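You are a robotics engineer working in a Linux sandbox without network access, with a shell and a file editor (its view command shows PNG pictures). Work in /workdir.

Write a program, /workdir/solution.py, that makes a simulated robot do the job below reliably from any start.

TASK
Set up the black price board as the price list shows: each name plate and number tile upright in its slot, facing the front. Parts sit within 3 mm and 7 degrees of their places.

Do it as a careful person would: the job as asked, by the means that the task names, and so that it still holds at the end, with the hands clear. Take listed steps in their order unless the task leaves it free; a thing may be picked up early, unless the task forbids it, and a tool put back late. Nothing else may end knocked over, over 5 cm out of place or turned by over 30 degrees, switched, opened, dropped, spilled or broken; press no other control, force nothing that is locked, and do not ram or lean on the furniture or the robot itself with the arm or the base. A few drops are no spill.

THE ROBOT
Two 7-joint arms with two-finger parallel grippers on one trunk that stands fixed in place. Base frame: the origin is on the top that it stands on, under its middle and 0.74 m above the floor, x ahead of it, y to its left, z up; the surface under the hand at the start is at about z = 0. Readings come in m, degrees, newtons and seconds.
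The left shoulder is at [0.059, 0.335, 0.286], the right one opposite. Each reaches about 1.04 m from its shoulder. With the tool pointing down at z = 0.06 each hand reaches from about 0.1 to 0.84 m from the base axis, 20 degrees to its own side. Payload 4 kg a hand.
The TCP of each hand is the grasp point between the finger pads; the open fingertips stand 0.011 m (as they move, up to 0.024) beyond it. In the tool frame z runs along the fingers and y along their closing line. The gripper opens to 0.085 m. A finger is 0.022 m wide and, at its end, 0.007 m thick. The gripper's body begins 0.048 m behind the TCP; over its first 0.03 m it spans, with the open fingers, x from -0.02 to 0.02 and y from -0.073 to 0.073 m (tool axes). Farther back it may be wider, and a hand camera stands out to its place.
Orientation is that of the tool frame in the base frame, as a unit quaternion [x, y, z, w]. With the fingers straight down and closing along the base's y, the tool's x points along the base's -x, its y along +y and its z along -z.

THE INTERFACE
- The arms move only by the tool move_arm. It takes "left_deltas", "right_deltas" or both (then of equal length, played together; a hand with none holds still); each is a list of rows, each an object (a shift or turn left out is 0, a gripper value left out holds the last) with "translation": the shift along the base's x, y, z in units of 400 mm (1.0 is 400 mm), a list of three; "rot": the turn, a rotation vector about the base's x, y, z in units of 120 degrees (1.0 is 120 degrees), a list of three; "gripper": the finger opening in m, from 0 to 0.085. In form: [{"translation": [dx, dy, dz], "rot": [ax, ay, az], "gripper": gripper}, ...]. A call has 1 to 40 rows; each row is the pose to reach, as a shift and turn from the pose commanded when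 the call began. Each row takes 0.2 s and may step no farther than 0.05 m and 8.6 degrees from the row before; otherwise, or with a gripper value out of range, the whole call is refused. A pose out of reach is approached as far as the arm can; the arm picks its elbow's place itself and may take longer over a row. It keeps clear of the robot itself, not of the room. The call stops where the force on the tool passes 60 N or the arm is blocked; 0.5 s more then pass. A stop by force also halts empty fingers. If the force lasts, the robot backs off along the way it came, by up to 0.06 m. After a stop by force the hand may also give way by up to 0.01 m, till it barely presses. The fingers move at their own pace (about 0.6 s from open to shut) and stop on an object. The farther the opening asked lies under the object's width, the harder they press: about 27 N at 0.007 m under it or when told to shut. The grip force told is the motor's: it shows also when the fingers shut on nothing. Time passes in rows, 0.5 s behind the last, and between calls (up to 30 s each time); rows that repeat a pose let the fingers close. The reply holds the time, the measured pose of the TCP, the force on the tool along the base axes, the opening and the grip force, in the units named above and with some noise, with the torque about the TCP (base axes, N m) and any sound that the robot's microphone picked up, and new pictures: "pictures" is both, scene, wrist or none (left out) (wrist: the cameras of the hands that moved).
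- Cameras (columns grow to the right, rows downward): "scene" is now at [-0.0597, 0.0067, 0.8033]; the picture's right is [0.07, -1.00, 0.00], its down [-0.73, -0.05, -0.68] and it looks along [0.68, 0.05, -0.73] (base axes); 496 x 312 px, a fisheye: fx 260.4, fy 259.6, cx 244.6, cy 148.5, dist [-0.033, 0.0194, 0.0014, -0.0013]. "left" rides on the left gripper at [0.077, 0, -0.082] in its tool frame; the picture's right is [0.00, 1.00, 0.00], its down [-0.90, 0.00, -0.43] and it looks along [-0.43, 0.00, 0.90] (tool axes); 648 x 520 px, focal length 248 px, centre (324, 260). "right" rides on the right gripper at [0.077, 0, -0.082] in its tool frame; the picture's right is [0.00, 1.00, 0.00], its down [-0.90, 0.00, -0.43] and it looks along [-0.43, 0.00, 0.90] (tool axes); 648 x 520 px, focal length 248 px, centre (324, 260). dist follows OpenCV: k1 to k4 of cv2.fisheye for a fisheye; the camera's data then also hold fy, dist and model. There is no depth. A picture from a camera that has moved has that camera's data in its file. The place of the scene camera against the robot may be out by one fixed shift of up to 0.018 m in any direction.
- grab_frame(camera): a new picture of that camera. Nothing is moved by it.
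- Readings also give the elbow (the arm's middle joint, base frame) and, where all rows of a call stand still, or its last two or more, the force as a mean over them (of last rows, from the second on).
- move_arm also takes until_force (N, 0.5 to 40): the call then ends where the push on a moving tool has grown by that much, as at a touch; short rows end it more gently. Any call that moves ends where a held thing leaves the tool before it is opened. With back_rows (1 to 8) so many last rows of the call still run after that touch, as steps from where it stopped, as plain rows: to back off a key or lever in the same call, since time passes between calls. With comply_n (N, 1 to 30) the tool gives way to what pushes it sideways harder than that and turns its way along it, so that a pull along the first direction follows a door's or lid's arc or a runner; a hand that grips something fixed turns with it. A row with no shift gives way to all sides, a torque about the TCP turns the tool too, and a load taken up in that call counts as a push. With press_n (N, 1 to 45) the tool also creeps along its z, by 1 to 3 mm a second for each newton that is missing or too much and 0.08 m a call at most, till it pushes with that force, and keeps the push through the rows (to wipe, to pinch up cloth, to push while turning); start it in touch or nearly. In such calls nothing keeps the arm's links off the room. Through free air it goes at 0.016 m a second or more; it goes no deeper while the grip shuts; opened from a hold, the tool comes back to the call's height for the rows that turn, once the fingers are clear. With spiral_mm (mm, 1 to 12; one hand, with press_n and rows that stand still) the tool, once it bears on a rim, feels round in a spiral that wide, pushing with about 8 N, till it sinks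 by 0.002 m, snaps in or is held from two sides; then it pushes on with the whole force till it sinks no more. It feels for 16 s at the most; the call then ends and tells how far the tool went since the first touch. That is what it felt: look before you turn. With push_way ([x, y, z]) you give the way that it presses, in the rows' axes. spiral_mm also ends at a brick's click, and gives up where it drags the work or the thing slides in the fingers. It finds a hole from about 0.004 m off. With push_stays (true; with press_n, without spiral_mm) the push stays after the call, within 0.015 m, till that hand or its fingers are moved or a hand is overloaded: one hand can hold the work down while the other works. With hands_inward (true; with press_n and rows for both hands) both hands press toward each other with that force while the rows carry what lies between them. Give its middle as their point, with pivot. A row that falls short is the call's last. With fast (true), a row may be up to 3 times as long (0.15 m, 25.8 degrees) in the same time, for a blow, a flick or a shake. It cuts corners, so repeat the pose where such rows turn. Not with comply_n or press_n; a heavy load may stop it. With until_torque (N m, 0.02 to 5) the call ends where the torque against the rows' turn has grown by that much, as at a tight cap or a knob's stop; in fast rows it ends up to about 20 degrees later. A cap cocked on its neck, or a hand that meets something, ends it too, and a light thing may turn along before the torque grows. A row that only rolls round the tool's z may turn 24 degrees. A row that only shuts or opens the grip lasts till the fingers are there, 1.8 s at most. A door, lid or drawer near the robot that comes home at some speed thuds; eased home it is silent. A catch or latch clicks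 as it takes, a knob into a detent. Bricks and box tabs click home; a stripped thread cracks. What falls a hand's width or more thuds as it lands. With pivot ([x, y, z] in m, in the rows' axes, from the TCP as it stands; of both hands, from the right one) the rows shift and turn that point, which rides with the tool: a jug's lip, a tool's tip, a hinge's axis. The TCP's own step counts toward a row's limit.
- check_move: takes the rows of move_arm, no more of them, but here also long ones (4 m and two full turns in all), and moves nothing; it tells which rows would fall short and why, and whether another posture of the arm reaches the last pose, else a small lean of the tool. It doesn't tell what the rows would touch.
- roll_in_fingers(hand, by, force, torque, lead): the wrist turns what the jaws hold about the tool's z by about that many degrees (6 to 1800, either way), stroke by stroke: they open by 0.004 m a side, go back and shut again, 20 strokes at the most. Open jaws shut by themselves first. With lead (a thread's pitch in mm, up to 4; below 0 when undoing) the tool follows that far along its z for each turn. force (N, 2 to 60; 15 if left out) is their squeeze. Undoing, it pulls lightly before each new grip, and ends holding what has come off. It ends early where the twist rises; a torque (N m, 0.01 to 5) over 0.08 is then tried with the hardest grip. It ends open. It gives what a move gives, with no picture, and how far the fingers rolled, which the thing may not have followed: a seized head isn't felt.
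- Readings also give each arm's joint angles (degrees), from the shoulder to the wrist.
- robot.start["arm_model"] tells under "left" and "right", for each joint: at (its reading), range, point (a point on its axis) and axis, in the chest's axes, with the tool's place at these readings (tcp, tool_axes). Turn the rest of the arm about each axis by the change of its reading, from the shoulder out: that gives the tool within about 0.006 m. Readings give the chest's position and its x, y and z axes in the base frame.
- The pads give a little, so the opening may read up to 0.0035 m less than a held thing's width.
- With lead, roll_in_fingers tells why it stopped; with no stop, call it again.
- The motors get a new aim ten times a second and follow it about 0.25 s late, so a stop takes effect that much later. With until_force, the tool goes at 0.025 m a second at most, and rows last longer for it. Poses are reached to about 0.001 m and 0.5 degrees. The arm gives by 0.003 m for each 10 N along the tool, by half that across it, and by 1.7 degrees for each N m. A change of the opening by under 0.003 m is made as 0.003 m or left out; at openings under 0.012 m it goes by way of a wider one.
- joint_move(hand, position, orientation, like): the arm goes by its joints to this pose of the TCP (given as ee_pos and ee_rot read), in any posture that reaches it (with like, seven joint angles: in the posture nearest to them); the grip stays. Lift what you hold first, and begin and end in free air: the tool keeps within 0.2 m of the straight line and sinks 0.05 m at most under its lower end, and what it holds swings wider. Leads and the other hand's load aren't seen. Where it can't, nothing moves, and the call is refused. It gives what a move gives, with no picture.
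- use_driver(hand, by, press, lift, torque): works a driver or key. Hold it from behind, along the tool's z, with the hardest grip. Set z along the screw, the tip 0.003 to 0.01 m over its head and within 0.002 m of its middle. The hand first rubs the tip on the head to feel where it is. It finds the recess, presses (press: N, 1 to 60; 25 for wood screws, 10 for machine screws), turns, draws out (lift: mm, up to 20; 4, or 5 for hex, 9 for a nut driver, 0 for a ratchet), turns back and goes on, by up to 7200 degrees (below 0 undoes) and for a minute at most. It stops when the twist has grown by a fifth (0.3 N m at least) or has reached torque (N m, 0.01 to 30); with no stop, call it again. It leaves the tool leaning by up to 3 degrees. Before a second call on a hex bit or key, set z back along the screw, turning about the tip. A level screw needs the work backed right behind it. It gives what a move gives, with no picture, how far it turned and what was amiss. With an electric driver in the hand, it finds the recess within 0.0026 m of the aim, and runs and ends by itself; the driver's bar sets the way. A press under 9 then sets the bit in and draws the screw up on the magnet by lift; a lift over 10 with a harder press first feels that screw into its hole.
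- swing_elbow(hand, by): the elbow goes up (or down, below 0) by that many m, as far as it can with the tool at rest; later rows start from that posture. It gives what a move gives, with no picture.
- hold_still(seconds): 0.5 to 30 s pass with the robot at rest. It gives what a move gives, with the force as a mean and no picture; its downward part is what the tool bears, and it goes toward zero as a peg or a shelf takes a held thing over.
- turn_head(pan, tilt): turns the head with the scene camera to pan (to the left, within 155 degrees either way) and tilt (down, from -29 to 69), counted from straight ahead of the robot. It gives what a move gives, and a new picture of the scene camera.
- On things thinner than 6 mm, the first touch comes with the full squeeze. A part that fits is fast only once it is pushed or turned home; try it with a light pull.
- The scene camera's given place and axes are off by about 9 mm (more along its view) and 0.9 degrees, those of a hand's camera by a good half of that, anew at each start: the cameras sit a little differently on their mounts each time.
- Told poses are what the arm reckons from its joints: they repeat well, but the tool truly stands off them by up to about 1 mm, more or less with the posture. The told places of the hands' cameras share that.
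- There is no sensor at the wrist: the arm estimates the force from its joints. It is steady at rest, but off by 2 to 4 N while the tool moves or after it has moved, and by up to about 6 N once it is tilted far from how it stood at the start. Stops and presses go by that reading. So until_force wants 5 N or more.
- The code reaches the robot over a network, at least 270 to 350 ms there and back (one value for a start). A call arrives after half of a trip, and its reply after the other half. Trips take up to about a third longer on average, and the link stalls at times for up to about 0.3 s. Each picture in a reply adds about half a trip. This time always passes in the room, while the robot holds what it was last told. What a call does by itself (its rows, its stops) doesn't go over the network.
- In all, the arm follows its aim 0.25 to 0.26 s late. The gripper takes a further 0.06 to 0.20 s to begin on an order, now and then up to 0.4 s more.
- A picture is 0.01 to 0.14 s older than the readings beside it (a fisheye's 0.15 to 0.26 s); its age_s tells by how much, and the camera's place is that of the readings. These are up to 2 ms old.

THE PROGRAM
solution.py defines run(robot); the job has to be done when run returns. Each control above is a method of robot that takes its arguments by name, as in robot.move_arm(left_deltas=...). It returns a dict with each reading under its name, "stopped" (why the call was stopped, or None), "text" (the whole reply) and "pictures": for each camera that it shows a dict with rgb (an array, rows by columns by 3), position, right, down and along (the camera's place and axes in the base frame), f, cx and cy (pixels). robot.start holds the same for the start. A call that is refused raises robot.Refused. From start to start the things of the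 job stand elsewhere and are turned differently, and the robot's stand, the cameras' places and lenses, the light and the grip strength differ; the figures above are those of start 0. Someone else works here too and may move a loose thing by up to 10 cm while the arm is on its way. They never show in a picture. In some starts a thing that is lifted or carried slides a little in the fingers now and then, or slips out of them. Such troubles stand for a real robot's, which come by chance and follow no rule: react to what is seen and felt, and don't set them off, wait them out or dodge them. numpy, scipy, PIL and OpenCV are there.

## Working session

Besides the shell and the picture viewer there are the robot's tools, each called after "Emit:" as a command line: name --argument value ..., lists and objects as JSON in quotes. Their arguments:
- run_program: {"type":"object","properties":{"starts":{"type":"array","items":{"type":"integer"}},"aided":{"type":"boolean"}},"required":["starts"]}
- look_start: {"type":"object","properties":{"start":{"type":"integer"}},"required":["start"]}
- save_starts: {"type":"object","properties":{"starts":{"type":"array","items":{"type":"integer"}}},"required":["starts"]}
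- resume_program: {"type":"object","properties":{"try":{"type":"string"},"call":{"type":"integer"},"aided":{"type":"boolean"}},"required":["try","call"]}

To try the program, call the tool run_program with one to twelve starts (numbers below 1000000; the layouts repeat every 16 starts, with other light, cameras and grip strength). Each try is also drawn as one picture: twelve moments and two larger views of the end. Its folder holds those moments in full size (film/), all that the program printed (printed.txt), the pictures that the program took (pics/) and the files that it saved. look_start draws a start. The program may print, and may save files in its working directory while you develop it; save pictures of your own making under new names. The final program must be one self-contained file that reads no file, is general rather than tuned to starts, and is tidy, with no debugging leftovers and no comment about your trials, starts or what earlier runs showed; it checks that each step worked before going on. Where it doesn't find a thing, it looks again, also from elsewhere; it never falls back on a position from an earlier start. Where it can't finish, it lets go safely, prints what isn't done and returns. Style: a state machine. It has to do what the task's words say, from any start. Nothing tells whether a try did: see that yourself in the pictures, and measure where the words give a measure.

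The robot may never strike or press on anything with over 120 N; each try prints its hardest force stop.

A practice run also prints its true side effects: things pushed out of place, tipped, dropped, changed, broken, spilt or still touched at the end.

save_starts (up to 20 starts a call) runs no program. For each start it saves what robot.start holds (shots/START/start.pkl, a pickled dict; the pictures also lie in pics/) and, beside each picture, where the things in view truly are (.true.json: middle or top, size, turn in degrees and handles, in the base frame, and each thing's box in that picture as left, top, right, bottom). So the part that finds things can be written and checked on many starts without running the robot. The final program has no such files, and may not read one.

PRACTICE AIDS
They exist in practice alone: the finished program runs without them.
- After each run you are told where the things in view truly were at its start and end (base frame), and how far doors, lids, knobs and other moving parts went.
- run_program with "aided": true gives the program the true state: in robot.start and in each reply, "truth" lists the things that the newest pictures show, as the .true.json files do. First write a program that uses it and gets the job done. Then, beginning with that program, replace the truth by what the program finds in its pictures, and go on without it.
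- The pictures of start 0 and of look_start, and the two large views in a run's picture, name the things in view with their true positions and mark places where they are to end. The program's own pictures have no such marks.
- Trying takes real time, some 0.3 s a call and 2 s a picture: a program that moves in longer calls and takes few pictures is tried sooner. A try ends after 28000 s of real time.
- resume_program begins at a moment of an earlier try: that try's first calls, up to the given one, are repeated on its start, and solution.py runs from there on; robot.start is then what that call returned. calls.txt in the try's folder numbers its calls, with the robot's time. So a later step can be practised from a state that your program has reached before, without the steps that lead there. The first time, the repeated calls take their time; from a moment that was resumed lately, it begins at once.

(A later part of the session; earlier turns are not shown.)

Emit:
run_program --starts '[0,5,6]' --aided true

```text
start 0: the program ran to its end; ended at 1265 s after 433 calls; force stops 0; side effects: none; picture: runs/024_start0/film.png
truly, at the start (base frame, m): price board middle [0.347, -0.071, 0.062], turned -93.0 degrees; number zero tile middle [0.179, 0.314, 0.04], turned -58.0 degrees; number two tile middle [0.265, 0.177, 0.04], turned -58.0 degrees; number three tile middle [0.228, 0.345, 0.07], turned -58.0 degrees; number four tile middle [0.256, 0.299, 0.07], turned -58.0 degrees; number five tile middle [0.285, 0.253, 0.07], turned -58.0 degrees; number five tile middle [0.314, 0.208, 0.07], turned -58.0 degrees; number seven tile middle [0.306, 0.33, 0.1], turned -58.0 degrees; number eight tile middle [0.334, 0.284, 0.1], turned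 -58.0 degrees; number nine tile middle [0.363, 0.238, 0.1], turned -58.0 degrees; feta name plate middle [0.421, -0.387, 0.092], turned -90.0 degrees; gouda name plate middle [0.473, -0.387, 0.118], turned -90.0 degrees; brie name plate middle [0.317, -0.386, 0.04], turned -90.0 degrees; number six tile middle [0.277, 0.376, 0.1], turned -58.0 degrees; number rack middle [0.271, 0.276, 0.042], turned -58.0 degrees; number one tile middle [0.236, 0.222, 0.04], turned -58.0 degrees
truly, at the end (base frame, m): price board middle [0.347, -0.071, 0.062], turned -93.0 degrees; number zero tile middle [0.179, 0.314, 0.04], turned -58.0 degrees; number two tile middle [0.343, -0.148, 0.07], turned -92.0 degrees; number three tile middle [0.228, 0.345, 0.07], turned -58.0 degrees; number four tile middle [0.256, 0.299, 0.07], turned -58.0 degrees; number five tile middle [0.285, 0.253, 0.07], turned -58.0 degrees; number five tile middle [0.34, -0.194, 0.07], turned -92.0 degrees; number seven tile middle [0.306, 0.33, 0.1], turned -58.0 degrees; number eight tile middle [0.334, 0.284, 0.1], turned -58.0 degrees; number nine tile middle [0.363, 0.238, 0.1], turned -58.0 degrees; feta name plate middle [0.417, -0.387, 0.092], turned -90.0 degrees; gouda name plate middle [0.352, 0.027, 0.07], turned -93.0 degrees; brie name plate middle [0.437, -0.128, 0.03], turned -92.0 degrees; number six tile middle [0.277, 0.376, 0.1], turned -58.0 degrees; edam bar middle [0.293, 0.825, 0.038], turned -90.0 degrees; cheddar bar middle [0.359, 0.825, 0.038], turned -90.0 degrees
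CARRY: the part has slipped out of the fingers
CARRY: the part has slipped out of the fingers
DRAG: no hand gets at the part that has fallen
DRAG: no hand gets at the part that has fallen
DRAG: no hand gets at the part that has fallen
DRAG: no hand gets at the part that has fallen
DRAG: no hand gets at the part that has fallen
DRAG: no hand gets at the part that has fallen
DRAG: no hand gets at the part that has fallen
DRAG: no hand gets at the part that has fallen
DRAG: no hand gets at the part that has fallen
DRAG: no hand gets at the part that has fallen
CARRY: the part has slipped out of the fingers
CARRY: the part has slipped out of the fingers
HAND_OVER: the part has moved in the fingers
HAND_OVER: the part has moved in the fingers
HAND_OVER: the part has moved in the fingers
HAND_OVER: the part has moved in the fingers
Not done: name plate of step 1 from below, digit 1 of step 1 from below, digit 2 of step 1 from below, digit 3 of step 1 from below, digit 1 of step 2 from below, name plate of step 3 from below, digit 1 of step 3 from below, digit 2 of step 3 from below, digit 3 of step 3 from below

start 5: the program ran to its end; ended at 1283 s after 445 calls; force stops 0; side effects: none; picture: runs/024_start5/film.png
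truly, at the start (base frame, m): price board middle [0.263, 0.122, 0.062], turned -91.0 degrees; number zero tile middle [0.354, 0.562, 0.04], turned -92.0 degrees; number two tile middle [0.349, 0.4, 0.04], turned -92.0 degrees; number three tile middle [0.412, 0.56, 0.07], turned -92.0 degrees; number four tile middle [0.41, 0.506, 0.07], turned -92.0 degrees; number five tile middle [0.409, 0.452, 0.07], turned -92.0 degrees; number five tile middle [0.407, 0.398, 0.07], turned -92.0 degrees; number seven tile middle [0.468, 0.504, 0.1], turned -92.0 degrees; number eight tile middle [0.467, 0.45, 0.1], turned -92.0 degrees; number nine tile middle [0.465, 0.397, 0.1], turned -92.0 degrees; feta name plate middle [0.236, -0.153, 0.092], turned -87.0 degrees; gouda name plate middle [0.288, -0.151, 0.118], turned -87.0 degrees; brie name plate middle [0.132, -0.159, 0.04], turned -87.0 degrees; number six tile middle [0.47, 0.558, 0.1], turned -92.0 degrees; price list middle [0.502, 0.053, 0.133], turned -82.0 degrees; number one tile middle [0.352, 0.508, 0.04], turned -92.0 degrees
truly, at the end (base frame, m): price board middle [0.263, 0.122, 0.062], turned -91.0 degrees; number zero tile middle [0.354, 0.562, 0.04], turned -92.0 degrees; number two tile middle [0.201, 0.601, 0.004], turned 150.0 degrees; number three tile middle [0.204, 0.046, 0.04], turned -91.0 degrees; number four tile middle [0.41, 0.506, 0.07], turned -92.0 degrees; number five tile middle [0.409, 0.452, 0.07], turned -92.0 degrees; number five tile middle [0.407, 0.398, 0.07], turned -92.0 degrees; number seven tile middle [0.468, 0.504, 0.1], turned -92.0 degrees; number eight tile middle [0.467, 0.45, 0.1], turned -92.0 degrees; number nine tile middle [0.465, 0.397, 0.1], turned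 -92.0 degrees; feta name plate middle [0.207, 0.222, 0.04], turned -91.0 degrees; gouda name plate middle [0.265, 0.22, 0.07], turned -91.0 degrees; brie name plate middle [0.132, -0.159, 0.04], turned -87.0 degrees; fondue pot middle [0.143, -0.788, 0.041], turned -180.0 degrees; number one tile middle [0.352, 0.508, 0.04], turned -92.0 degrees; number six tile middle [0.47, 0.558, 0.1], turned -92.0 degrees
CARRY: the part has slipped out of the fingers
CARRY: the part has slipped out of the fingers
HAND_OVER: the part has moved in the fingers
HAND_OVER: the part has moved in the fingers
CARRY: the part has slipped out of the fingers
CARRY: the part has slipped out of the fingers
SHOW: the hands cannot be brought together
SHOW: the hands cannot be brought together
SHOW: the hands cannot be brought together
SHOW: the hands cannot be brought together
SHOW: the hands cannot be brought together
SHOW: the hands cannot be brought together
SHOW: the hands cannot be brought together
SHOW: the hands cannot be brought together
SHOW: the hands cannot be brought together
SHOW: the hands cannot be brought together
Not done: digit 1 of step 1 from below, digit 3 of step 1 from below, digit 1 of step 2 from below, digit 2 of step 2 from below, digit 3 of step 2 from below, name plate of step 3 from below, digit 1 of step 3 from below, digit 2 of step 3 from below, digit 3 of step 3 from below

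start 6: the program ran to its end; ended at 1488 s after 495 calls; force stops 0; side effects: none; picture: runs/024_start6/film.png
truly, at the start (base frame, m): price board middle [0.328, -0.197, 0.062], turned -88.0 degrees; number zero tile middle [0.221, 0.217, 0.04], turned -72.0 degrees; number two tile middle [0.27, 0.063, 0.04], turned -72.0 degrees; number three tile middle [0.276, 0.235, 0.07], turned -72.0 degrees; number four tile middle [0.293, 0.184, 0.07], turned -72.0 degrees; number five tile middle [0.309, 0.132, 0.07], turned -72.0 degrees; number five tile middle [0.325, 0.081, 0.07], turned -72.0 degrees; number seven tile middle [0.348, 0.201, 0.1], turned -72.0 degrees; number eight tile middle [0.364, 0.15, 0.1], turned -72.0 degrees; number nine tile middle [0.381, 0.098, 0.1], turned -72.0 degrees; feta name plate middle [0.184, -0.518, 0.092], turned -65.0 degrees; gouda name plate middle [0.231, -0.496, 0.118], turned -65.0 degrees; price list middle [0.539, -0.128, 0.133], turned -90.0 degrees; number six tile middle [0.332, 0.253, 0.1], turned -72.0 degrees; number rack middle [0.301, 0.158, 0.042], turned -72.0 degrees; number one tile middle [0.254, 0.115, 0.04], turned -72.0 degrees
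truly, at the end (base frame, m): price board middle [0.328, -0.197, 0.062], turned -88.0 degrees; number zero tile middle [0.275, -0.322, 0.04], turned -88.0 degrees; number two tile middle [0.331, -0.275, 0.07], turned -88.0 degrees; number three tile middle [0.276, 0.235, 0.07], turned -72.0 degrees; number four tile middle [0.293, 0.184, 0.07], turned -72.0 degrees; number five tile middle [0.309, 0.132, 0.07], turned -72.0 degrees; number five tile middle [0.325, 0.081, 0.07], turned -72.0 degrees; number seven tile middle [0.348, 0.201, 0.1], turned -72.0 degrees; number eight tile middle [0.364, 0.15, 0.1], turned -72.0 degrees; number nine tile middle [0.381, 0.098, 0.1], turned -72.0 degrees; feta name plate middle [0.267, -0.101, 0.04], turned -88.0 degrees; gouda name plate middle [0.228, -0.497, 0.118], turned -65.0 degrees; brie name plate middle [0.383, -0.097, 0.1], turned -88.0 degrees; swiss name plate middle [0.137, -0.541, 0.066], turned -65.0 degrees; edam bar middle [0.243, 0.675, 0.038], turned -90.0 degrees; cheddar bar middle [0.309, 0.675, 0.038], turned -90.0 degrees
CARRY: the part has slipped out of the fingers
CARRY: the part has slipped out of the fingers
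SHOW: the part has slipped out of the fingers
DRAG: the part was not felt where it had been seen
SHOW: the print on the part does not show
HAND_OVER: the part has moved in the fingers
CARRY: the part has slipped out of the fingers
CARRY: the part has slipped out of the fingers
HAND_OVER: the part has moved in the fingers
HAND_OVER: the part has moved in the fingers
HAND_OVER: the part has moved in the fingers
Not done: digit 1 of step 1 from below, digit 2 of step 1 from below, name plate of step 2 from below, digit 1 of step 2 from below, digit 3 of step 2 from below, digit 1 of step 3 from below, digit 2 of step 3 from below, digit 3 of step 3 from below
```

```bash
cd /workdir/runs; grep -v '^  #\|^      err\|sight' 024_start0/debug.txt | cut -c1-210 | sed -n '12,400p' | awk '/DRAG #/{n++} n<3 || /APPROACH/{p=1} n==3&&!q{p=0;q=1} p' | head -150
```

```text
PICK #47 t=156.8 cpu=12 
   take right span 0.008 tip [-0.  0.  8.] z [ 0.  0. -1.] cam [-78.  -0. 113.] w 0.0082
DROP 0.01
SEEK #55 t=171.1 cpu=13 
   spots [18, 19, 20] [ 0.49 -0.33  0.04] 0.28 [[483.0, -350.0, 106.0], [478.0, -410.0, 106.0]]
   find [21, 22, 23, 24] share=0.67 n=286 [ 455.76 -358.    105.47   66.58  -70.62  -72.4 ] true gouda name plate d=0.9 tilt=90 z=[0.102, 0.11]
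FETCH #70 t=204.0 cpu=20 
   free 60 [(np.float64(0.73), 'left', 'span 0.06 tip [-44.  -8.   0.] z [ 0.59 -0.81  0.  ] cam [-168.   33.    0.]', 0.076, 36)]
   take left span 0.06 tip [-44.  -7.  -0.] z [ 0.59 -0.81 -0.  ] cam [-169.   33.    0.] w 0.0605
SHOW #79 t=237.1 cpu=21 
   shown k 26 share=0.49 n=53 [ 0.69 -1.38  0.64 -1.21  0.09  1.8 ] true gouda name plate d=1.9 tilt=75 z=[0.303, 0.435]
   printed [-0. -0.  0.]
   shown k 26 share=0.51 n=56 [-0.04 -0.16  0.15 -0.21 -0.18  0.05] true gouda name plate d=2.0 tilt=75 z=[0.303, 0.435]
HAND_OVER #85 t=257.4 cpu=23 
   second 8 [(np.float64(0.15), 'span 0.008 tip [-0.  0. 12.] z [ 0.  0. -1.] cam [-77.   0. 118.]')]
   shown k 27 share=0.82 n=31 [-2.19  2.04  0.35  1.44 -1.98 -1.29] true gouda name plate d=3.5 tilt=40 z=[0.344, 0.399]
   take right span 0.008 tip [ 0.  0. 13.] z [ 0.  0. -1.] cam [-77.  -0. 119.] w 0.0082
CARRY #98 t=303.1 cpu=24 
   held share=0.86 n=67 [3.01 0.13 0.42 0.09 0.85 0.05]
AIM #101 t=314.2 cpu=25 
   held share=0.87 n=68 [ 0.02 -0.02 -0.1  -0.06 -0.07 -0.  ]
INSERT #104 t=320.6 cpu=25 
RELEASE #107 t=326.4 cpu=25 
   stands k 30 True share=0.79 n=38 [ 0.12 -0.18  0.67 -0.57  0.53  0.14]
CHOOSE #110 t=330.1 cpu=25 
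APPROACH #110 t=330.1 cpu=25 ('plate0', '->', 'price8', 'price8', 'right', 'span 0.008 tip [-3.  0. 10.] z [-0.28  0.   -0.96] cam [100.  -0.  90.]')
PICK #113 t=337.5 cpu=25 
   take right span 0.008 tip [-3.  0. 10.] z [-0.28  0.   -0.96] cam [100.  -0.  90.] w 0.0082
DROP 0.67
SEEK #121 t=358.1 cpu=25 
   spots [33, 34, 35] [ 0.44 -0.1   0.04] 0.28 [[438.0, -145.0, 51.0], [438.0, -85.0, 31.0], [433.0, -205.0, 31.0]]
   find [36, 37, 38, 39] share=0.78 n=241 [ 437.53 -127.58   30.11    0.04    0.39   88.32] true brie name plate d=0.7 tilt=0 z=[0.0, 0.06]
FETCH #136 t=392.1 cpu=32 
   free 0 []
DRAG #136 t=392.1 cpu=33 
   drags 0 []
TROUBLE DRAG Trouble('no hand gets at the part that has fallen')
SEEK #136 t=392.1 cpu=35 
   spots [40, 41, 42] [ 0.44 -0.13  0.04] 0.28 [[438.0, -153.0, 46.0], [438.0, -93.0, 51.0]]
   find [43, 44, 45, 46] share=0.90 n=335 [ 437.37 -127.98   29.98   -0.28   -0.1   -91.56] true brie name plate d=0.4 tilt=0 z=[0.0, 0.06]
FETCH #150 t=425.3 cpu=42 
   free 0 []
DRAG #150 t=425.3 cpu=43 
   drags 0 []
TROUBLE DRAG Trouble('no hand gets at the part that has fallen')
SEEK #150 t=425.3 cpu=44 
   spots [47, 48, 49] [ 0.44 -0.13  0.04] 0.28 [[437.0, -138.0, 21.0], [437.0, -78.0, 11.0], [437.0, -198.0, 51.0]]
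   find [50, 51, 52, 53] share=0.86 n=237 [ 437.23 -127.93   29.21   -0.35   -0.21  -91.54] true brie name plate d=0.8 tilt=0 z=[0.0, 0.06]
FETCH #164 t=468.8 cpu=51 
   free 0 []
APPROACH #262 t=728.2 cpu=117 ('numbe3', '->', 'price6', 'price6', 'right', 'span 0.008 tip [0. 0. 8.] z [ 0.  0. -1.] cam [-77.   0. 114.]')
PICK #264 t=740.9 cpu=118 
   take right span 0.008 tip [0. 0. 9.] z [-0.  0. -1.] cam [-77.  -0. 115.] w 0.0082
DROP 0.35
SEEK #272 t=760.5 cpu=118 
   spots [105, 106, 107] [0.35 0.01 0.04] 0.28 [[336.0, 51.0, 111.0], [401.0, -189.0, 91.0]]
   find [108, 109, 110, 111] share=0.91 n=181 [338.21  39.9   83.84  -0.37  -0.14 106.46] true number two tile d=0.3 tilt=0 z=[0.054, 0.114]
FETCH #290 t=807.0 cpu=124 
   free 384 [(np.float64(0.25), 'right', 'span 0.008 tip [ 4.  0. 20.] z [ 0.  0. -1.] cam [ 81.   0. 126.]', 0.024, 0)]
   take right span 0.008 tip [ 3. -0. 20.] z [ 0. -0. -1.] cam [ 80.   0. 127.] w 0.0082
SHOW #299 t=836.0 cpu=125 
   shown k 113 share=0.73 n=51 [-0.43  0.43  0.7   0.18  0.   -0.74] true number two tile d=0.7 tilt=86 z=[0.355, 0.383]
   printed None
   shown k 114 share=0.86 n=49 [ 0.21 -0.13 -0.71  1.    0.2  -1.47] true number two tile d=1.0 tilt=50 z=[0.337, 0.4]
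   printed [ -0.   0. 180.]
   shown k 114 share=0.88 n=49 [ 0.04 -0.04  0.   -0.4  -0.14 -0.21] true number two tile d=1.1 tilt=50 z=[0.337, 0.4]
CARRY #310 t=878.0 cpu=127 
   held share=0.77 n=48 [-0.09  0.03 -0.71  0.65  0.36  1.29]
AIM #314 t=891.1 cpu=128 
   held share=0.76 n=35 [ 0.25  0.17 -0.25  0.61  0.22  0.63]
INSERT #317 t=897.1 cpu=128 
RELEASE #319 t=902.3 cpu=128 
   stands k 117 True share=0.91 n=29 [-0.32 -1.05 -0.06 -0.83 -0.04  0.69]
CHOOSE #322 t=905.5 cpu=128 
APPROACH #322 t=905.5 cpu=128 ('numbe7', '->', 'price7', 'price7', 'right', 'span 0.008 tip [0. 0. 8.] z [ 0.  0. -1.] cam [-77.   0. 114.]')
PICK #324 t=909.6 cpu=128 
   take right span 0.008 tip [0. 0. 8.] z [-0.  0. -1.] cam [-76.   0. 115.] w 0.0082
DROP 0.58
SEEK #332 t=928.0 cpu=128 
   spots [120, 121, 122] [ 0.39 -0.09  0.04] 0.28 [[387.0, -51.0, 141.0]]
   find [123, 124, 125, 126] share=0.95 n=187 [385.59 -48.13 113.9    0.25  -0.05 -79.  ] true number five tile d=1.0 tilt=0 z=[0.084, 0.144]
FETCH #347 t=952.1 cpu=134 
   free 464 [(np.float64(0.12), 'right', 'span 0.008 tip [-8.  0. 12.] z [ 0.  0. -1.] cam [-85.   0. 118.]', 0.024, 0)]
   take right span 0.008 tip [-8.  0. 12.] z [ 0.  0. -1.] cam [-85.  -0. 118.] w 0.0082
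SHOW #353 t=969.4 cpu=135 
   shown k 128 share=0.80 n=56 [ 0.78  0.86  0.63  0.4  -0.15  0.88] true number five tile d=0.8 tilt=47 z=[0.346, 0.393]
   printed [0. 0. 0.]
   shown k 128 share=0.80 n=56 [ 0.03  0.11  0.07  0.17 -0.06  0.27] true number five tile d=0.9 tilt=47 z=[0.346, 0.393]
HAND_OVER #357 t=980.0 cpu=137 
   second 8 [(np.float64(2.55), 'span 0.008 tip [ 0.  0. -7.] z [0. 0. 1.] cam [ -77.    0. -113.]')]
   shown k 129 share=0.88 n=52 [ -0.06  -2.74 -10.63   1.84  -2.57  -0.57] true number five tile d=10.5 tilt=68 z=[0.339, 0.398]
TROUBLE HAND_OVER Trouble('the part has moved in the fingers')
SHOW #361 t=998.9 cpu=138 
   shown k 130 share=0.93 n=51 [-1.26 -0.62 -0.44 -0.45  0.17 -2.79] true number five tile d=0.6 tilt=59 z=[0.341, 0.398]
   printed [ 0. -0. -0.]
   shown k 130 share=0.91 n=50 [ 0.03  0.01 -0.01 -0.33 -0.05 -0.51] true number five tile d=0.6 tilt=59 z=[0.341, 0.398]
HAND_OVER #366 t=1015.9 cpu=140 
   second 8 [(np.float64(2.48), 'span 0.008 tip [ 0.  0. -7.] z [0. 0. 1.] cam [  77.    0. -113.]')]
   shown k 131 share=0.84 n=67 [ 2.2  -0.41 -8.75  1.05 -1.6   2.41] true number five tile d=9.4 tilt=87 z=[0.352, 0.387]
TROUBLE HAND_OVER Trouble('the part has moved in the fingers')
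SHOW #371 t=1037.2 cpu=142 
   shown k 132 share=0.87 n=61 [1.31 0.89 0.44 0.6  0.29 1.87] true number five tile d=1.2 tilt=47 z=[0.346, 0.394]
   printed [-0. -0. -0.]
   shown k 132 share=0.87 n=61 [ 0.01  0.06  0.07  0.24 -0.1   0.8 ] true number five tile d=1.3 tilt=47 z=[0.346, 0.394]
HAND_OVER #375 t=1053.8 cpu=143 
   second 8 [(np.float64(2.32), 'span 0.008 tip [-10.   0. -10.] z [-0.21  0.    0.98] cam [ 87.   0. -98.]')]
   shown k 133 share=0.88 n=53 [-4.22 -0.87 -4.65 -0.29  0.58 -0.25] true number five tile d=6.0 tilt=87 z=[0.358, 0.384]
TROUBLE HAND_OVER Trouble('the part has moved in the fingers')
SHOW #379 t=1071.0 cpu=145 
   shown k 134 share=0.84 n=57 [-0.92  0.26  0.51  0.2  -0.08 -1.66] true number five tile d=1.4 tilt=59 z=[0.342, 0.398]
   printed [ 0.  0. -0.]
   shown k 134 share=0.85 n=58 [-0.02  0.08  0.02 -0.05  0.09 -0.77] true number five tile d=1.5 tilt=59 z=[0.342, 0.398]
HAND_OVER #383 t=1089.1 cpu=147 
   second 8 [(np.float64(2.3), 'span 0.008 tip [ -2.   0. -10.] z [0.21 0.   0.98] cam [  51.    0. -130.]')]
   shown k 135 share=0.72 n=54 [-0.26 -1.78 -0.76  0.13 -0.81  1.22] true number five tile d=1.2 tilt=79 z=[0.344, 0.395]
   take left span 0.008 tip [ -4.   0. -19.] z [0.59 0.   0.81] cam [-129.   -0.  -60.] w 0.0082
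SHOW #392 t=1126.4 cpu=148 
   shown k 136 share=0.69 n=40 [ 1.29 -0.15 -0.11  0.46 -0.02 -1.08] true number five tile d=0.4 tilt=121 z=[0.336, 0.401]
   printed [ 0. -0.  0.]
   shown k 136 share=0.72 n=42 [-0.09 -0.    0.07  0.27 -0.1  -1.12] true number five tile d=0.4 tilt=121 z=[0.336, 0.401]
HAND_OVER #396 t=1146.7 cpu=150 
   second 8 [(np.float64(-0.11), 'span 0.008 tip [-4.  0.  7.] z [ 0.  0. -1.] cam [ 73.   0. 113.]')]
   shown k 137 share=0.94 n=51 [ 1.75 -0.85  6.62 -0.76  1.07  1.78] true number five tile d=6.0 tilt=63 z=[0.338, 0.401]
TROUBLE HAND_OVER Trouble('the part has moved in the fingers')
SHOW #401 t=1170.1 cpu=152 
   shown k 138 share=0.59 n=35 [-0.87 -0.01  0.09  1.09  0.26 -2.06] true number five tile d=1.9 tilt=98 z=[0.346, 0.393]
   printed [-0.  0.  0.]
   shown k 138 share=0.60 n=36 [ 0.12  0.32 -0.1   0.31 -0.08 -1.45] true number five tile d=1.8 tilt=98 z=[0.346, 0.393]
HAND_OVER #406 t=1188.9 cpu=153 
   second 8 [(np.float64(-0.11), 'span 0.008 tip [ 4.  0. 12.] z [ 0.  0. -1.] cam [-73.   0. 118.]')]
   shown k 139 share=0.95 n=54 [ 1.36 -0.75 -1.47 -2.42  1.07  5.31] true number five tile d=2.0 tilt=84 z=[0.346, 0.392]
   take right span 0.008 tip [ 1. -0. 15.] z [ 0.21 -0.   -0.98] cam [-96.   0. 103.] w 0.0082
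CARRY #418 t=1228.8 cpu=156 
   held share=0.85 n=39 [-0.09 -0.07  0.27  0.03  0.06 -0.42]
AIM #421 t=1235.7 cpu=156 
   held share=0.80 n=37 [-0.28 -0.02  0.15 -0.08 -0.49  0.12]
INSERT #424 t=1243.0 cpu=156 
RELEASE #426 t=1248.6 cpu=156 
   stands k 142 True share=0.87 n=26 [-0.08 -0.49 -0.36 -0.72  0.23  0.49]
CHOOSE #429 t=1252.2 cpu=156 
INSPECT #429 t=1252.2 cpu=156 
   likeness k 143 [0.39 0.36 0.36 0.31 1.   0.35 0.96 0.95 0.84 0.16 0.16 0.36]
FINISH #431 t=1255.8 cpu=157 
```

```bash
cd /workdir/runs; f=024_start5/debug.txt; grep -v '^  #\|^      err\|sight\|held\|stands\|^AIM\|^INSERT\|^RELEASE\|^CHOOSE\|^PICK\|^CARRY' $f | cut -c1-190 | sed -n '10,75p'; n=$(grep -n "cannot be brought" $f | head -1 | cut -d: -f1); sed -n "$((n-22)),$((n+2))p" $f | cut -c1-260
```

```text
APPROACH #50 t=167.6 cpu=15 ('plate2', '->', 'price0', 'price0', 'right', 'span 0.008 tip [2. 0. 8.] z [ 0.14  0.   -0.99] cam [-89.   0. 103.]')
   take right span 0.008 tip [ 1. -0.  8.] z [ 0.14 -0.   -0.99] cam [-90.   0. 103.] w 0.008
DROP 0.1
SEEK #62 t=198.5 cpu=15 
   spots [20, 21, 22] [ 0.27 -0.06  0.04] 0.28 [[181.0, 12.0, 41.0], [121.0, 17.0, 6.0], [156.0, 67.0, 6.0]]
   find [23, 24, 25, 26] share=0.63 n=299 [147.72  19.    21.62 -10.19 119.23 115.75] true feta name plate d=4.1 tilt=89 z=[0.0, 0.04]
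FETCH #77 t=225.6 cpu=23 
   free 326 [(np.float64(0.28), 'left', 'span 0.06 tip [  9. -13.   0.] z [ 0.59 -0.81  0.  ] cam [-115.   28.    0.]', 0.076, 21)]
   take left span 0.06 tip [ 10. -13.   0.] z [ 0.59 -0.81  0.  ] cam [-115.   28.    0.] w 0.06
SHOW #87 t=263.3 cpu=24 
   shown k 28 share=0.59 n=65 [ 2.39 -6.51 -0.41 -0.46 -0.23  2.29] true feta name plate d=6.2 tilt=117 z=[0.299, 0.434]
   printed None
   shown k 29 share=0.83 n=85 [ 2.98  5.35 -1.13 -1.04  0.32 -3.03] true feta name plate d=1.2 tilt=80 z=[0.366, 0.387]
   printed [  0.  -0. 180.]
   shown k 29 share=0.83 n=85 [-0.01 -0.03 -0.01  0.17 -0.01  0.03] true feta name plate d=1.2 tilt=80 z=[0.366, 0.387]
HAND_OVER #96 t=304.6 cpu=26 
   second 8 [(np.float64(0.31), 'span 0.008 tip [-32.   0.   7.] z [ 0.  0. -1.] cam [-109.    0.  113.]')]
   shown k 30 share=0.85 n=46 [ 0.52  0.01 -0.11  0.21  0.34 -0.02] true feta name plate d=2.1 tilt=45 z=[0.341, 0.403]
   take right span 0.008 tip [-32.   0.   8.] z [-0.  0. -1.] cam [-109.   -0.  114.] w 0.008
APPROACH #121 t=375.8 cpu=28 ('plate3', '->', 'price4', 'price4', 'right', 'span 0.008 tip [0. 0. 8.] z [ 0.  0. -1.] cam [-77.   0. 114.]')
   take right span 0.008 tip [ 0. -0.  7.] z [ 0. -0. -1.] cam [-77.  -0. 113.] w 0.008
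DROP 0.36
SEEK #131 t=396.0 cpu=28 
   spots [36, 37, 38] [0.33 0.04 0.04] 0.28 [[330.0, 41.0, 111.0], [330.0, -19.0, 106.0]]
   find [39, 40, 41, 42] share=0.53 n=141 [329.97  37.51  83.6  -71.44  66.85  69.7 ] true gouda name plate d=43.1 tilt=0 z=[0.084, 0.144]
   find [43, 44, 45, 46] share=0.58 n=176 [328.88   7.33 103.61  -3.19  -3.27  91.84] true gouda name plate d=10.4 tilt=0 z=[0.084, 0.144]
FETCH #154 t=440.3 cpu=41 
   free 292 [(np.float64(0.08), 'left', 'span 0.008 tip [-0.  0.  7.] z [ 0.  0. -1.] cam [-77.   0. 113.]', 0.024, 4)]
   take left span 0.008 tip [ 0. -0.  7.] z [ 0. -0. -1.] cam [-77.   0. 113.] w 0.008
SHOW #163 t=470.1 cpu=42 
   shown k 48 share=0.86 n=102 [ 2.21 -0.28 10.27 -0.07 -0.17  0.32] true gouda name plate d=1.4 tilt=74 z=[0.349, 0.396]
   printed None
   shown k 49 share=0.92 n=110 [-3.15  0.17  0.29 -0.19  0.03 -0.14] true gouda name plate d=1.1 tilt=55 z=[0.336, 0.406]
   printed [ -0.   0. 180.]
   shown k 49 share=0.92 n=110 [-0.   -0.01 -0.   -0.    0.01 -0.01] true gouda name plate d=1.1 tilt=55 z=[0.336, 0.406]
HAND_OVER #175 t=510.0 cpu=44 
   second 8 [(np.float64(2.25), 'span 0.008 tip [-33.   0.  18.] z [ 0.59  0.   -0.81] cam [-157.    0.   59.]')]
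   shown k 50 share=0.81 n=74 [ -1.68  -1.18 -20.69  -0.29   1.19  -0.27] true gouda name plate d=18.0 tilt=83 z=[0.341, 0.395]
TROUBLE HAND_OVER Trouble('the part has moved in the fingers')
SHOW #181 t=532.5 cpu=46 
   shown k 51 share=0.62 n=75 [ 6.08 -0.33 -2.87 -0.   -0.25 -0.72] true gouda name plate d=0.8 tilt=78 z=[0.348, 0.389]
   printed [ 0. -0.  0.]
   shown k 51 share=0.62 n=75 [-0.01  0.03  0.02  0.03  0.01 -0.05] true gouda name plate d=0.8 tilt=78 z=[0.348, 0.389]
HAND_OVER #188 t=557.7 cpu=47 
   second 8 [(np.float64(2.48), 'span 0.008 tip [  2.   0. -10.] z [-0.21  0.    0.98] cam [ -51.    0. -130.]')]
   shown k 52 share=0.86 n=78 [ -1.27  -1.54   2.66   0.6  -12.96   0.51] true gouda name plate d=3.2 tilt=87 z=[0.347, 0.393]
   take right span 0.008 tip [  2.   0. -14.] z [0.41 0.   0.91] cam [  30.   -0. -142.] w 0.008
SHOW #200 t=600.0 cpu=49 
   shown k 53 share=0.85 n=80 [-1.8  -0.25 -2.11 -0.61 12.81 -0.06] true gouda name plate d=0.7 tilt=130 z=[0.334, 0.411]
   printed [-0.  0.  0.]
   shown k 53 share=0.86 n=82 [-0.12 -0.01  0.   -0.05 -0.02 -0.15] true gouda name plate d=0.6 tilt=130 z=[0.334, 0.411]
HAND_OVER #205 t=621.2 cpu=50 
   second 8 [(np.float64(0.31), 'span 0.008 tip [ 2.  0. 10.] z [-0.21  0.   -0.98] cam [100.   0.  98.]')]
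   shown k 54 share=0.92 n=57 [ 2.32 -1.02  4.83  1.02  0.58  0.46] true gouda name plate d=6.2 tilt=78 z=[0.339, 0.403]
TROUBLE HAND_OVER Trouble('the part has moved in the fingers')
SHOW #229 t=652.3 cpu=52 
   shown k 55 share=0.91 n=102 [-1.23 -0.46 -2.04  0.9   0.11  0.25] true gouda name plate d=1.8 tilt=135 z=[0.315, 0.428]
   printed [-0. -0. -0.]
   shown k 55 share=0.91 n=102 [ 0.   -0.04  0.02  0.05 -0.01 -0.03] true gouda name plate d=1.8 tilt=135 z=[0.315, 0.428]
HAND_OVER #234 t=673.5 cpu=53 
   second 8 [(np.float64(0.33), 'span 0.008 tip [ 3.  0. 15.] z [-0.21  0.   -0.98] cam [101.   0. 103.]')]
   shown k 56 share=0.91 n=43 [ 1.82 -0.15  3.    0.15 -0.   -0.15] true gouda name plate d=1.2 tilt=79 z=[0.34, 0.402]
   take left span 0.008 tip [28.  0. 19.] z [-0.21  0.   -0.98] cam [126.  -0. 106.] w 0.008
   touch [ 0.24 -0.12  2.2 ] [-0.16  0.   -0.  ]
APPROACH #281 t=756.6 cpu=55 ('numbe4', '->', 'price2', 'price2', 'left', 'span 0.008 tip [-0.  0.  8.] z [-0.  0. -1.] cam [ 77.  -0. 114.]')
   take left span 0.008 tip [ 0. -0.  8.] z [ 0. -0. -1.] cam [ 77.  -0. 114.] w 0.008
   find [86, 87, 88, 89] share=0.71 n=166 [409.39 334.75   4.14  14.83 121.51 120.46] true number two tile d=1.0 tilt=90 z=[0.0, 0.008]
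FETCH #377 t=995.9 cpu=78 
   free 36 [(np.float64(0.45), 'left', 'span 0.04 tip [ 0. -4.  0.] z [ 0. -1.  0.] cam [  0. 102. -77.]', 0.056, 1)]
  #378 t=1004.1 join left 0 [0.4107, 0.3351, 0.2296] w 0.0239 F [1.7, -1.4, 0.3] j [ -4  12  -3 108   0  61 104]  
  #379 pic left 90
  #380 t=1006.6 move left 3 [0.4104, 0.3351, 0.2299] w 0.0559 F [2.4, -1.9, -0.7] j [ -4  12  -3 108   0  61 104]  
  #381 t=1014.6 move left 36 [0.4106, 0.3349, 0.0541] w 0.0559 F [2.9, -0.5, 0.7] j [ -2  31  -1 123   0  27 104]  
      err [ 0.17 -0.17  0.35] [-0.01 -0.18  0.25]
  #382 t=1017.6 move left 11 [0.4095, 0.3354, 0.0236] w 0.0559 F [1.3, 1.2, 0.2] j [ -2  36  -1 124   1  21 103]  
      err [-0.3   0.52 -0.16] [-0.01 -0.18  0.25]
  #383 t=1019.8 move left 5 [0.4098, 0.3347, 0.0239] w 0.04 F [2.1, 1.4, -0.4] j [ -2  36  -1 124   1  22 104]  
   take left span 0.04 tip [-0. -5.  0.] z [-0. -1.  0.] cam [ -0. 101. -77.] w 0.04
  #384 t=1022.0 move left 7 [0.4098, 0.3353, 0.054] w 0.04 F [1.7, -1.4, -2.9] j [ -3  31  -2 123   1  27 103]  
      err [0.  0.6 0.1] [ 0.07 -0.09 -0.  ]
SHOW #384 t=1022.0 cpu=79 
  #385 t=1024.8 move left 7 [0.4095, 0.3356, 0.1904] w 0.04 F [4.4, 0.0, -2.1] j [ -2  15  -1 113   0  53 104]  
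  #386 t=1027.5 join left 0 [0.3621, 0.177, 0.2814] w 0.04 F [4.2, 1.0, 1.1] j [ -5  20  -1 104 -34  84  92]  
  #387 t=1030.6 join left 0 [0.3139, 0.0192, 0.3721] w 0.04 F [2.6, 0.2, 1.0] j [  1  21  -1 126 -76  88  90]  
  #388 t=1035.1 join right 0 [0.2708, -0.0619, 0.4602] w 0.0239 F [1.7, 3.2, -0.4] j [-10  -9  -3 125 -69  89 -30]  
  #389 pic right 91
   shown k 91 share=0.76 n=54 [-0.56 -0.48 -1.88 -1.14  0.24 -1.58] true number two tile d=1.0 tilt=123 z=[0.336, 0.403]
   printed None
TROUBLE SHOW Trouble('the hands cannot be brought together')
SHOW #389 t=1035.1 cpu=80 
  #390 t=1041.1 join right 0 [0.2002, -0.6399, 0.3599] w 0.0239 F [-0.1, 1.1, -1.1] j [-62   4   4  93   0  83   1]  
```

```bash
cd /workdir/runs; f=024_start6/debug.txt; grep -v '^  #\|^      err\|sight\|stands\|^AIM\|^INSERT\|^RELEASE\|^CHOOSE\|^PICK\|^CARRY' $f | cut -c1-190 | sed -n '10,105p'
```

```text
APPROACH #47 t=158.8 cpu=15 ('plate0', '->', 'price8', 'price8', 'right', 'span 0.008 tip [-3.  0. 10.] z [-0.28  0.   -0.96] cam [100.  -0.  90.]')
   take right span 0.008 tip [-3. -0.  9.] z [-0.28 -0.   -0.96] cam [101.   0.  90.] w 0.0081
DROP 0.51
SEEK #59 t=190.5 cpu=16 
   spots [19, 20, 21] [ 0.39 -0.38  0.04] 0.28 [[321.0, -419.0, 6.0], [356.0, -469.0, 6.0], [261.0, -409.0, 6.0]]
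   find [22, 23, 24, 25] share=0.85 n=383 [ 326.52 -441.01    4.3    82.07  -42.86  -44.95] true brie name plate d=0.6 tilt=90 z=[0.0, 0.008]
DRAG #74 t=217.5 cpu=23 
   drags 4046 [(np.float64(0.34), 'right', array([ 332.66, -441.01,   31.22, -178.46,    0.  ,   23.49]), array([ 95.26, -55.  ,   0.  ]))]
   touch [ 0.34 -0.29 12.88] [-0.   -0.07  0.  ]
SEEK #79 t=246.3 cpu=27 
   spots [26, 27, 28] [ 0.42 -0.5   0.04] 0.28 [[422.0, -496.0, 6.0], [377.0, -456.0, 6.0], [467.0, -536.0, 6.0]]
   find [29, 30, 31, 32] share=0.82 n=377 [ 421.92 -494.94    3.75   81.6   -43.28  -44.06] true brie name plate d=0.3 tilt=90 z=[0.0, 0.008]
FETCH #96 t=283.6 cpu=34 
   free 110 [(np.float64(0.44), 'right', 'span 0.06 tip [-0. -8.  0.] z [-0. -1.  0.] cam [77. 98.  0.]', 0.076, 1)]
   take right span 0.06 tip [-0. -8.  0.] z [ 0. -1.  0.] cam [77. 98.  0.] w 0.0599
SHOW #103 t=308.1 cpu=35 
   shown k 34 share=0.72 n=79 [-0.5   0.67 -0.1   0.44  0.45  0.11] true brie name plate d=1.0 tilt=76 z=[0.305, 0.435]
   printed [ 0. -0. -0.]
   shown k 34 share=0.71 n=78 [ 0.    0.   -0.    0.05  0.   -0.  ] true brie name plate d=1.0 tilt=76 z=[0.305, 0.435]
HAND_OVER #108 t=321.9 cpu=37 
   second 8 [(np.float64(0.27), 'span 0.008 tip [40.  0.  7.] z [ 0.  0. -1.] cam [117.   0. 113.]')]
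   shown k 35 share=0.83 n=40 [-0.6  -1.23 -0.16 -0.23  0.02  0.49] true brie name plate d=1.2 tilt=35 z=[0.334, 0.406]
   take left span 0.008 tip [40. -0.  7.] z [ 0. -0. -1.] cam [117.   0. 114.] w 0.0081
   held share=0.83 n=67 [ 0.2   0.24  0.21  0.03 -0.41 -0.02]
   held share=0.85 n=94 [ 0.3  -0.15  0.29 -0.36 -0.18 -0.08]
APPROACH #131 t=388.4 cpu=39 ('plate2', '->', 'price0', 'price0', 'right', 'span 0.008 tip [-2.  0.  8.] z [-0.14  0.   -0.99] cam [ 89.  -0. 103.]')
   take right span 0.008 tip [-1.  0.  9.] z [-0.14  0.   -0.99] cam [ 90.  -0. 103.] w 0.0081
DROP 0.04
SEEK #143 t=414.9 cpu=39 
   spots [41, 42, 43] [ 0.25 -0.48  0.04] 0.28 [[202.0, -479.0, 151.0], [237.0, -554.0, 146.0]]
   find [44, 45, 46, 47] share=0.90 n=323 [ 218.97 -511.56  131.5    -0.      0.23  -64.75] true feta name plate d=0.7 tilt=0 z=[0.102, 0.162]
FETCH #158 t=458.4 cpu=46 
   free 420 [(np.float64(0.32), 'right', 'span 0.008 tip [ 4.  0. 19.] z [-0.21  0.   -0.98] cam [101.   0. 107.]', 0.024, 12)]
   take right span 0.008 tip [ 4. -0. 19.] z [-0.21 -0.   -0.98] cam [102.   0. 106.] w 0.0081
SHOW #164 t=479.3 cpu=47 
   STOPPED stopped (right hand): the held thing left the tool; the commanded pose is now the measured one
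TROUBLE SHOW Trouble('the part has slipped out of the fingers')
SEEK #166 t=485.3 cpu=48 
   spots [49, 50, 51] [ 0.27 -0.33  0.04] 0.28 [[205.0, -346.0, 6.0], [155.0, -311.0, 6.0], [150.0, -371.0, 6.0]]
   find [52, 53, 54, 55] share=0.84 n=396 [ 172.54 -332.25    4.19   87.3   -28.21  -27.36] true feta name plate d=0.9 tilt=90 z=[0.0, 0.008]
DRAG #185 t=564.4 cpu=55 
   drags 2302 [(np.float64(1.02), 'left', array([ 179.5 , -322.47,   32.04, -173.87,   46.59,    0.  ]), array([  0., 110.,   0.]))]
TROUBLE DRAG Trouble('the part was not felt where it had been seen')
SEEK #193 t=594.6 cpu=58 
   spots [56, 57] [ 0.17 -0.33  0.04] 0.28 [[173.0, -332.0, 6.0], [213.0, -377.0, 6.0], [133.0, -287.0, 6.0]]
   find [58, 59, 60, 61] share=0.78 n=379 [ 172.31 -332.26    4.41   86.94  -28.57  -26.5 ] true feta name plate d=1.1 tilt=90 z=[0.0, 0.008]
FETCH #240 t=702.1 cpu=65 
   free 52 [(np.float64(2.21), 'left', 'span 0.06 tip [16. -8.  0.] z [-0. -1.  0.] cam [93. 98.  0.]', 0.076, 1)]
   take left span 0.06 tip [16. -8.  0.] z [-0. -1.  0.] cam [93. 98. -0.] w 0.0599
SHOW #250 t=743.3 cpu=66 
   shown k 63 share=0.30 n=36 [ -1.97 -11.05  -0.56  -1.23  -1.43  21.51] true feta name plate d=5.2 tilt=25 z=[0.316, 0.421]
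   shown k 64 share=0.90 n=70 [  2.44 -12.88  -0.26   0.51  -0.88  30.24] true feta name plate d=1.0 tilt=73 z=[0.325, 0.392]
   printed None
TROUBLE SHOW Trouble('the print on the part does not show')
SHOW #259 t=783.2 cpu=68 
   shown k 65 share=0.86 n=95 [0.28 0.64 0.18 1.05 0.45 0.89] true feta name plate d=0.8 tilt=68 z=[0.304, 0.437]
   printed [ 0.  0. -0.]
   shown k 65 share=0.86 n=95 [-0.   -0.   -0.01  0.29 -0.   -0.04] true feta name plate d=0.8 tilt=68 z=[0.304, 0.437]
HAND_OVER #266 t=816.8 cpu=69 
   second 8 [(np.float64(0.16), 'span 0.008 tip [-11.   0.  15.] z [ 0.21  0.   -0.98] cam [-109.    0.  103.]')]
   shown k 66 share=0.87 n=60 [ 0.69 -3.98 -0.64 -1.85  0.64  7.09] true feta name plate d=1.8 tilt=49 z=[0.311, 0.425]
TROUBLE HAND_OVER Trouble('the part has moved in the fingers')
SHOW #271 t=835.9 cpu=71 
   shown k 67 share=0.60 n=72 [-0.91 -5.63  0.4  -2.17 -0.61  4.1 ] true feta name plate d=1.9 tilt=63 z=[0.309, 0.433]
   printed [-0. -0.  0.]
   shown k 67 share=0.60 n=72 [ 0.02  0.1  -0.04 -0.23  0.05  0.11] true feta name plate d=1.8 tilt=63 z=[0.309, 0.433]
HAND_OVER #278 t=869.0 cpu=72 
   second 8 [(np.float64(0.0), 'span 0.008 tip [-2.  0. 10.] z [ 0.21  0.   -0.98] cam [-100.    0.   98.]')]
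   shown k 68 share=0.79 n=57 [0.8  1.72 0.73 0.36 0.99 2.73] true feta name plate d=1.0 tilt=50 z=[0.317, 0.426]
   take right span 0.008 tip [-2.  0. 10.] z [ 0.21  0.   -0.98] cam [-100.    0.   98.] w 0.0081
   held share=0.82 n=64 [-0.49 -0.42 -0.84  0.04 -0.06 -0.21]
   held share=0.85 n=66 [ 0.2  -0.03 -0.19 -0.14 -0.11 -0.02]
APPROACH #303 t=937.6 cpu=75 ('numbe3', '->', 'price6', 'price6', 'right', 'span 0.008 tip [2. 0. 8.] z [ 0.14  0.   -0.99] cam [-89.   0. 103.]')
   take right span 0.008 tip [2. 0. 8.] z [ 0.14  0.   -0.99] cam [-89.  -0. 102.] w 0.0081
DROP 0.83
SEEK #313 t=959.8 cpu=75 
   spots [74, 75, 76] [ 0.33 -0.28  0.04] 0.28 [[337.0, -261.0, 111.0]]
   find [77, 78, 79, 80] share=0.91 n=175 [ 339.03 -251.34   84.73   -0.03   -0.09  -87.07] true number two tile d=0.8 tilt=0 z=[0.054, 0.114]
FETCH #328 t=985.1 cpu=81 
   free 524 [(np.float64(0.08), 'right', 'span 0.008 tip [-0.  0. 12.] z [ 0.  0. -1.] cam [ 77.   0. 118.]', 0.024, 0)]
   take right span 0.008 tip [-0.  0. 13.] z [ 0.  0. -1.] cam [ 77.  -0. 119.] w 0.0081
SHOW #334 t=1010.2 cpu=82 
   shown k 82 share=0.91 n=51 [-0.98 -0.2  -1.48 -0.58  0.46  0.27] true number two tile d=1.3 tilt=70 z=[0.346, 0.394]
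   printed [0. 0. 0.]
   shown k 82 share=0.91 n=51 [-0.   -0.    0.   -0.19  0.07  0.03] true number two tile d=1.3 tilt=70 z=[0.346, 0.394]
   held share=0.80 n=37 [ 0.3   0.44  0.62  0.44 -0.82 -0.54]
   held share=0.80 n=37 [-0.04  0.02 -0.09  0.17 -0.33 -0.08]
   touch [-0.14 -0.28  1.13] [-0.08 -0.08 -0.16]
APPROACH #355 t=1050.5 cpu=85 ('numbe0', '->', 'price9', 'price3', 'right', 'span 0.008 tip [0. 0. 8.] z [ 0.  0. -1.] cam [-77.   0. 114.]')
   take right span 0.008 tip [0. 0. 8.] z [-0.  0. -1.] cam [-77.  -0. 114.] w 0.0081
DROP 0.54
SEEK #366 t=1080.6 cpu=86 
   spots [88, 89, 90] [ 0.4  -0.06  0.04] 0.28 [[388.0, -19.0, 116.0]]
   find [91, 92, 93, 94] share=0.93 n=199 [392.77 -28.22 114.42   0.17  -0.13  98.95] true number zero tile d=0.5 tilt=0 z=[0.084, 0.144]
FETCH #381 t=1114.2 cpu=92 
   free 356 [(np.float64(0.17), 'right', 'span 0.008 tip [10.  0.  9.] z [-0.21  0.   -0.98] cam [107.   0.  97.]', 0.024, 12)]
```

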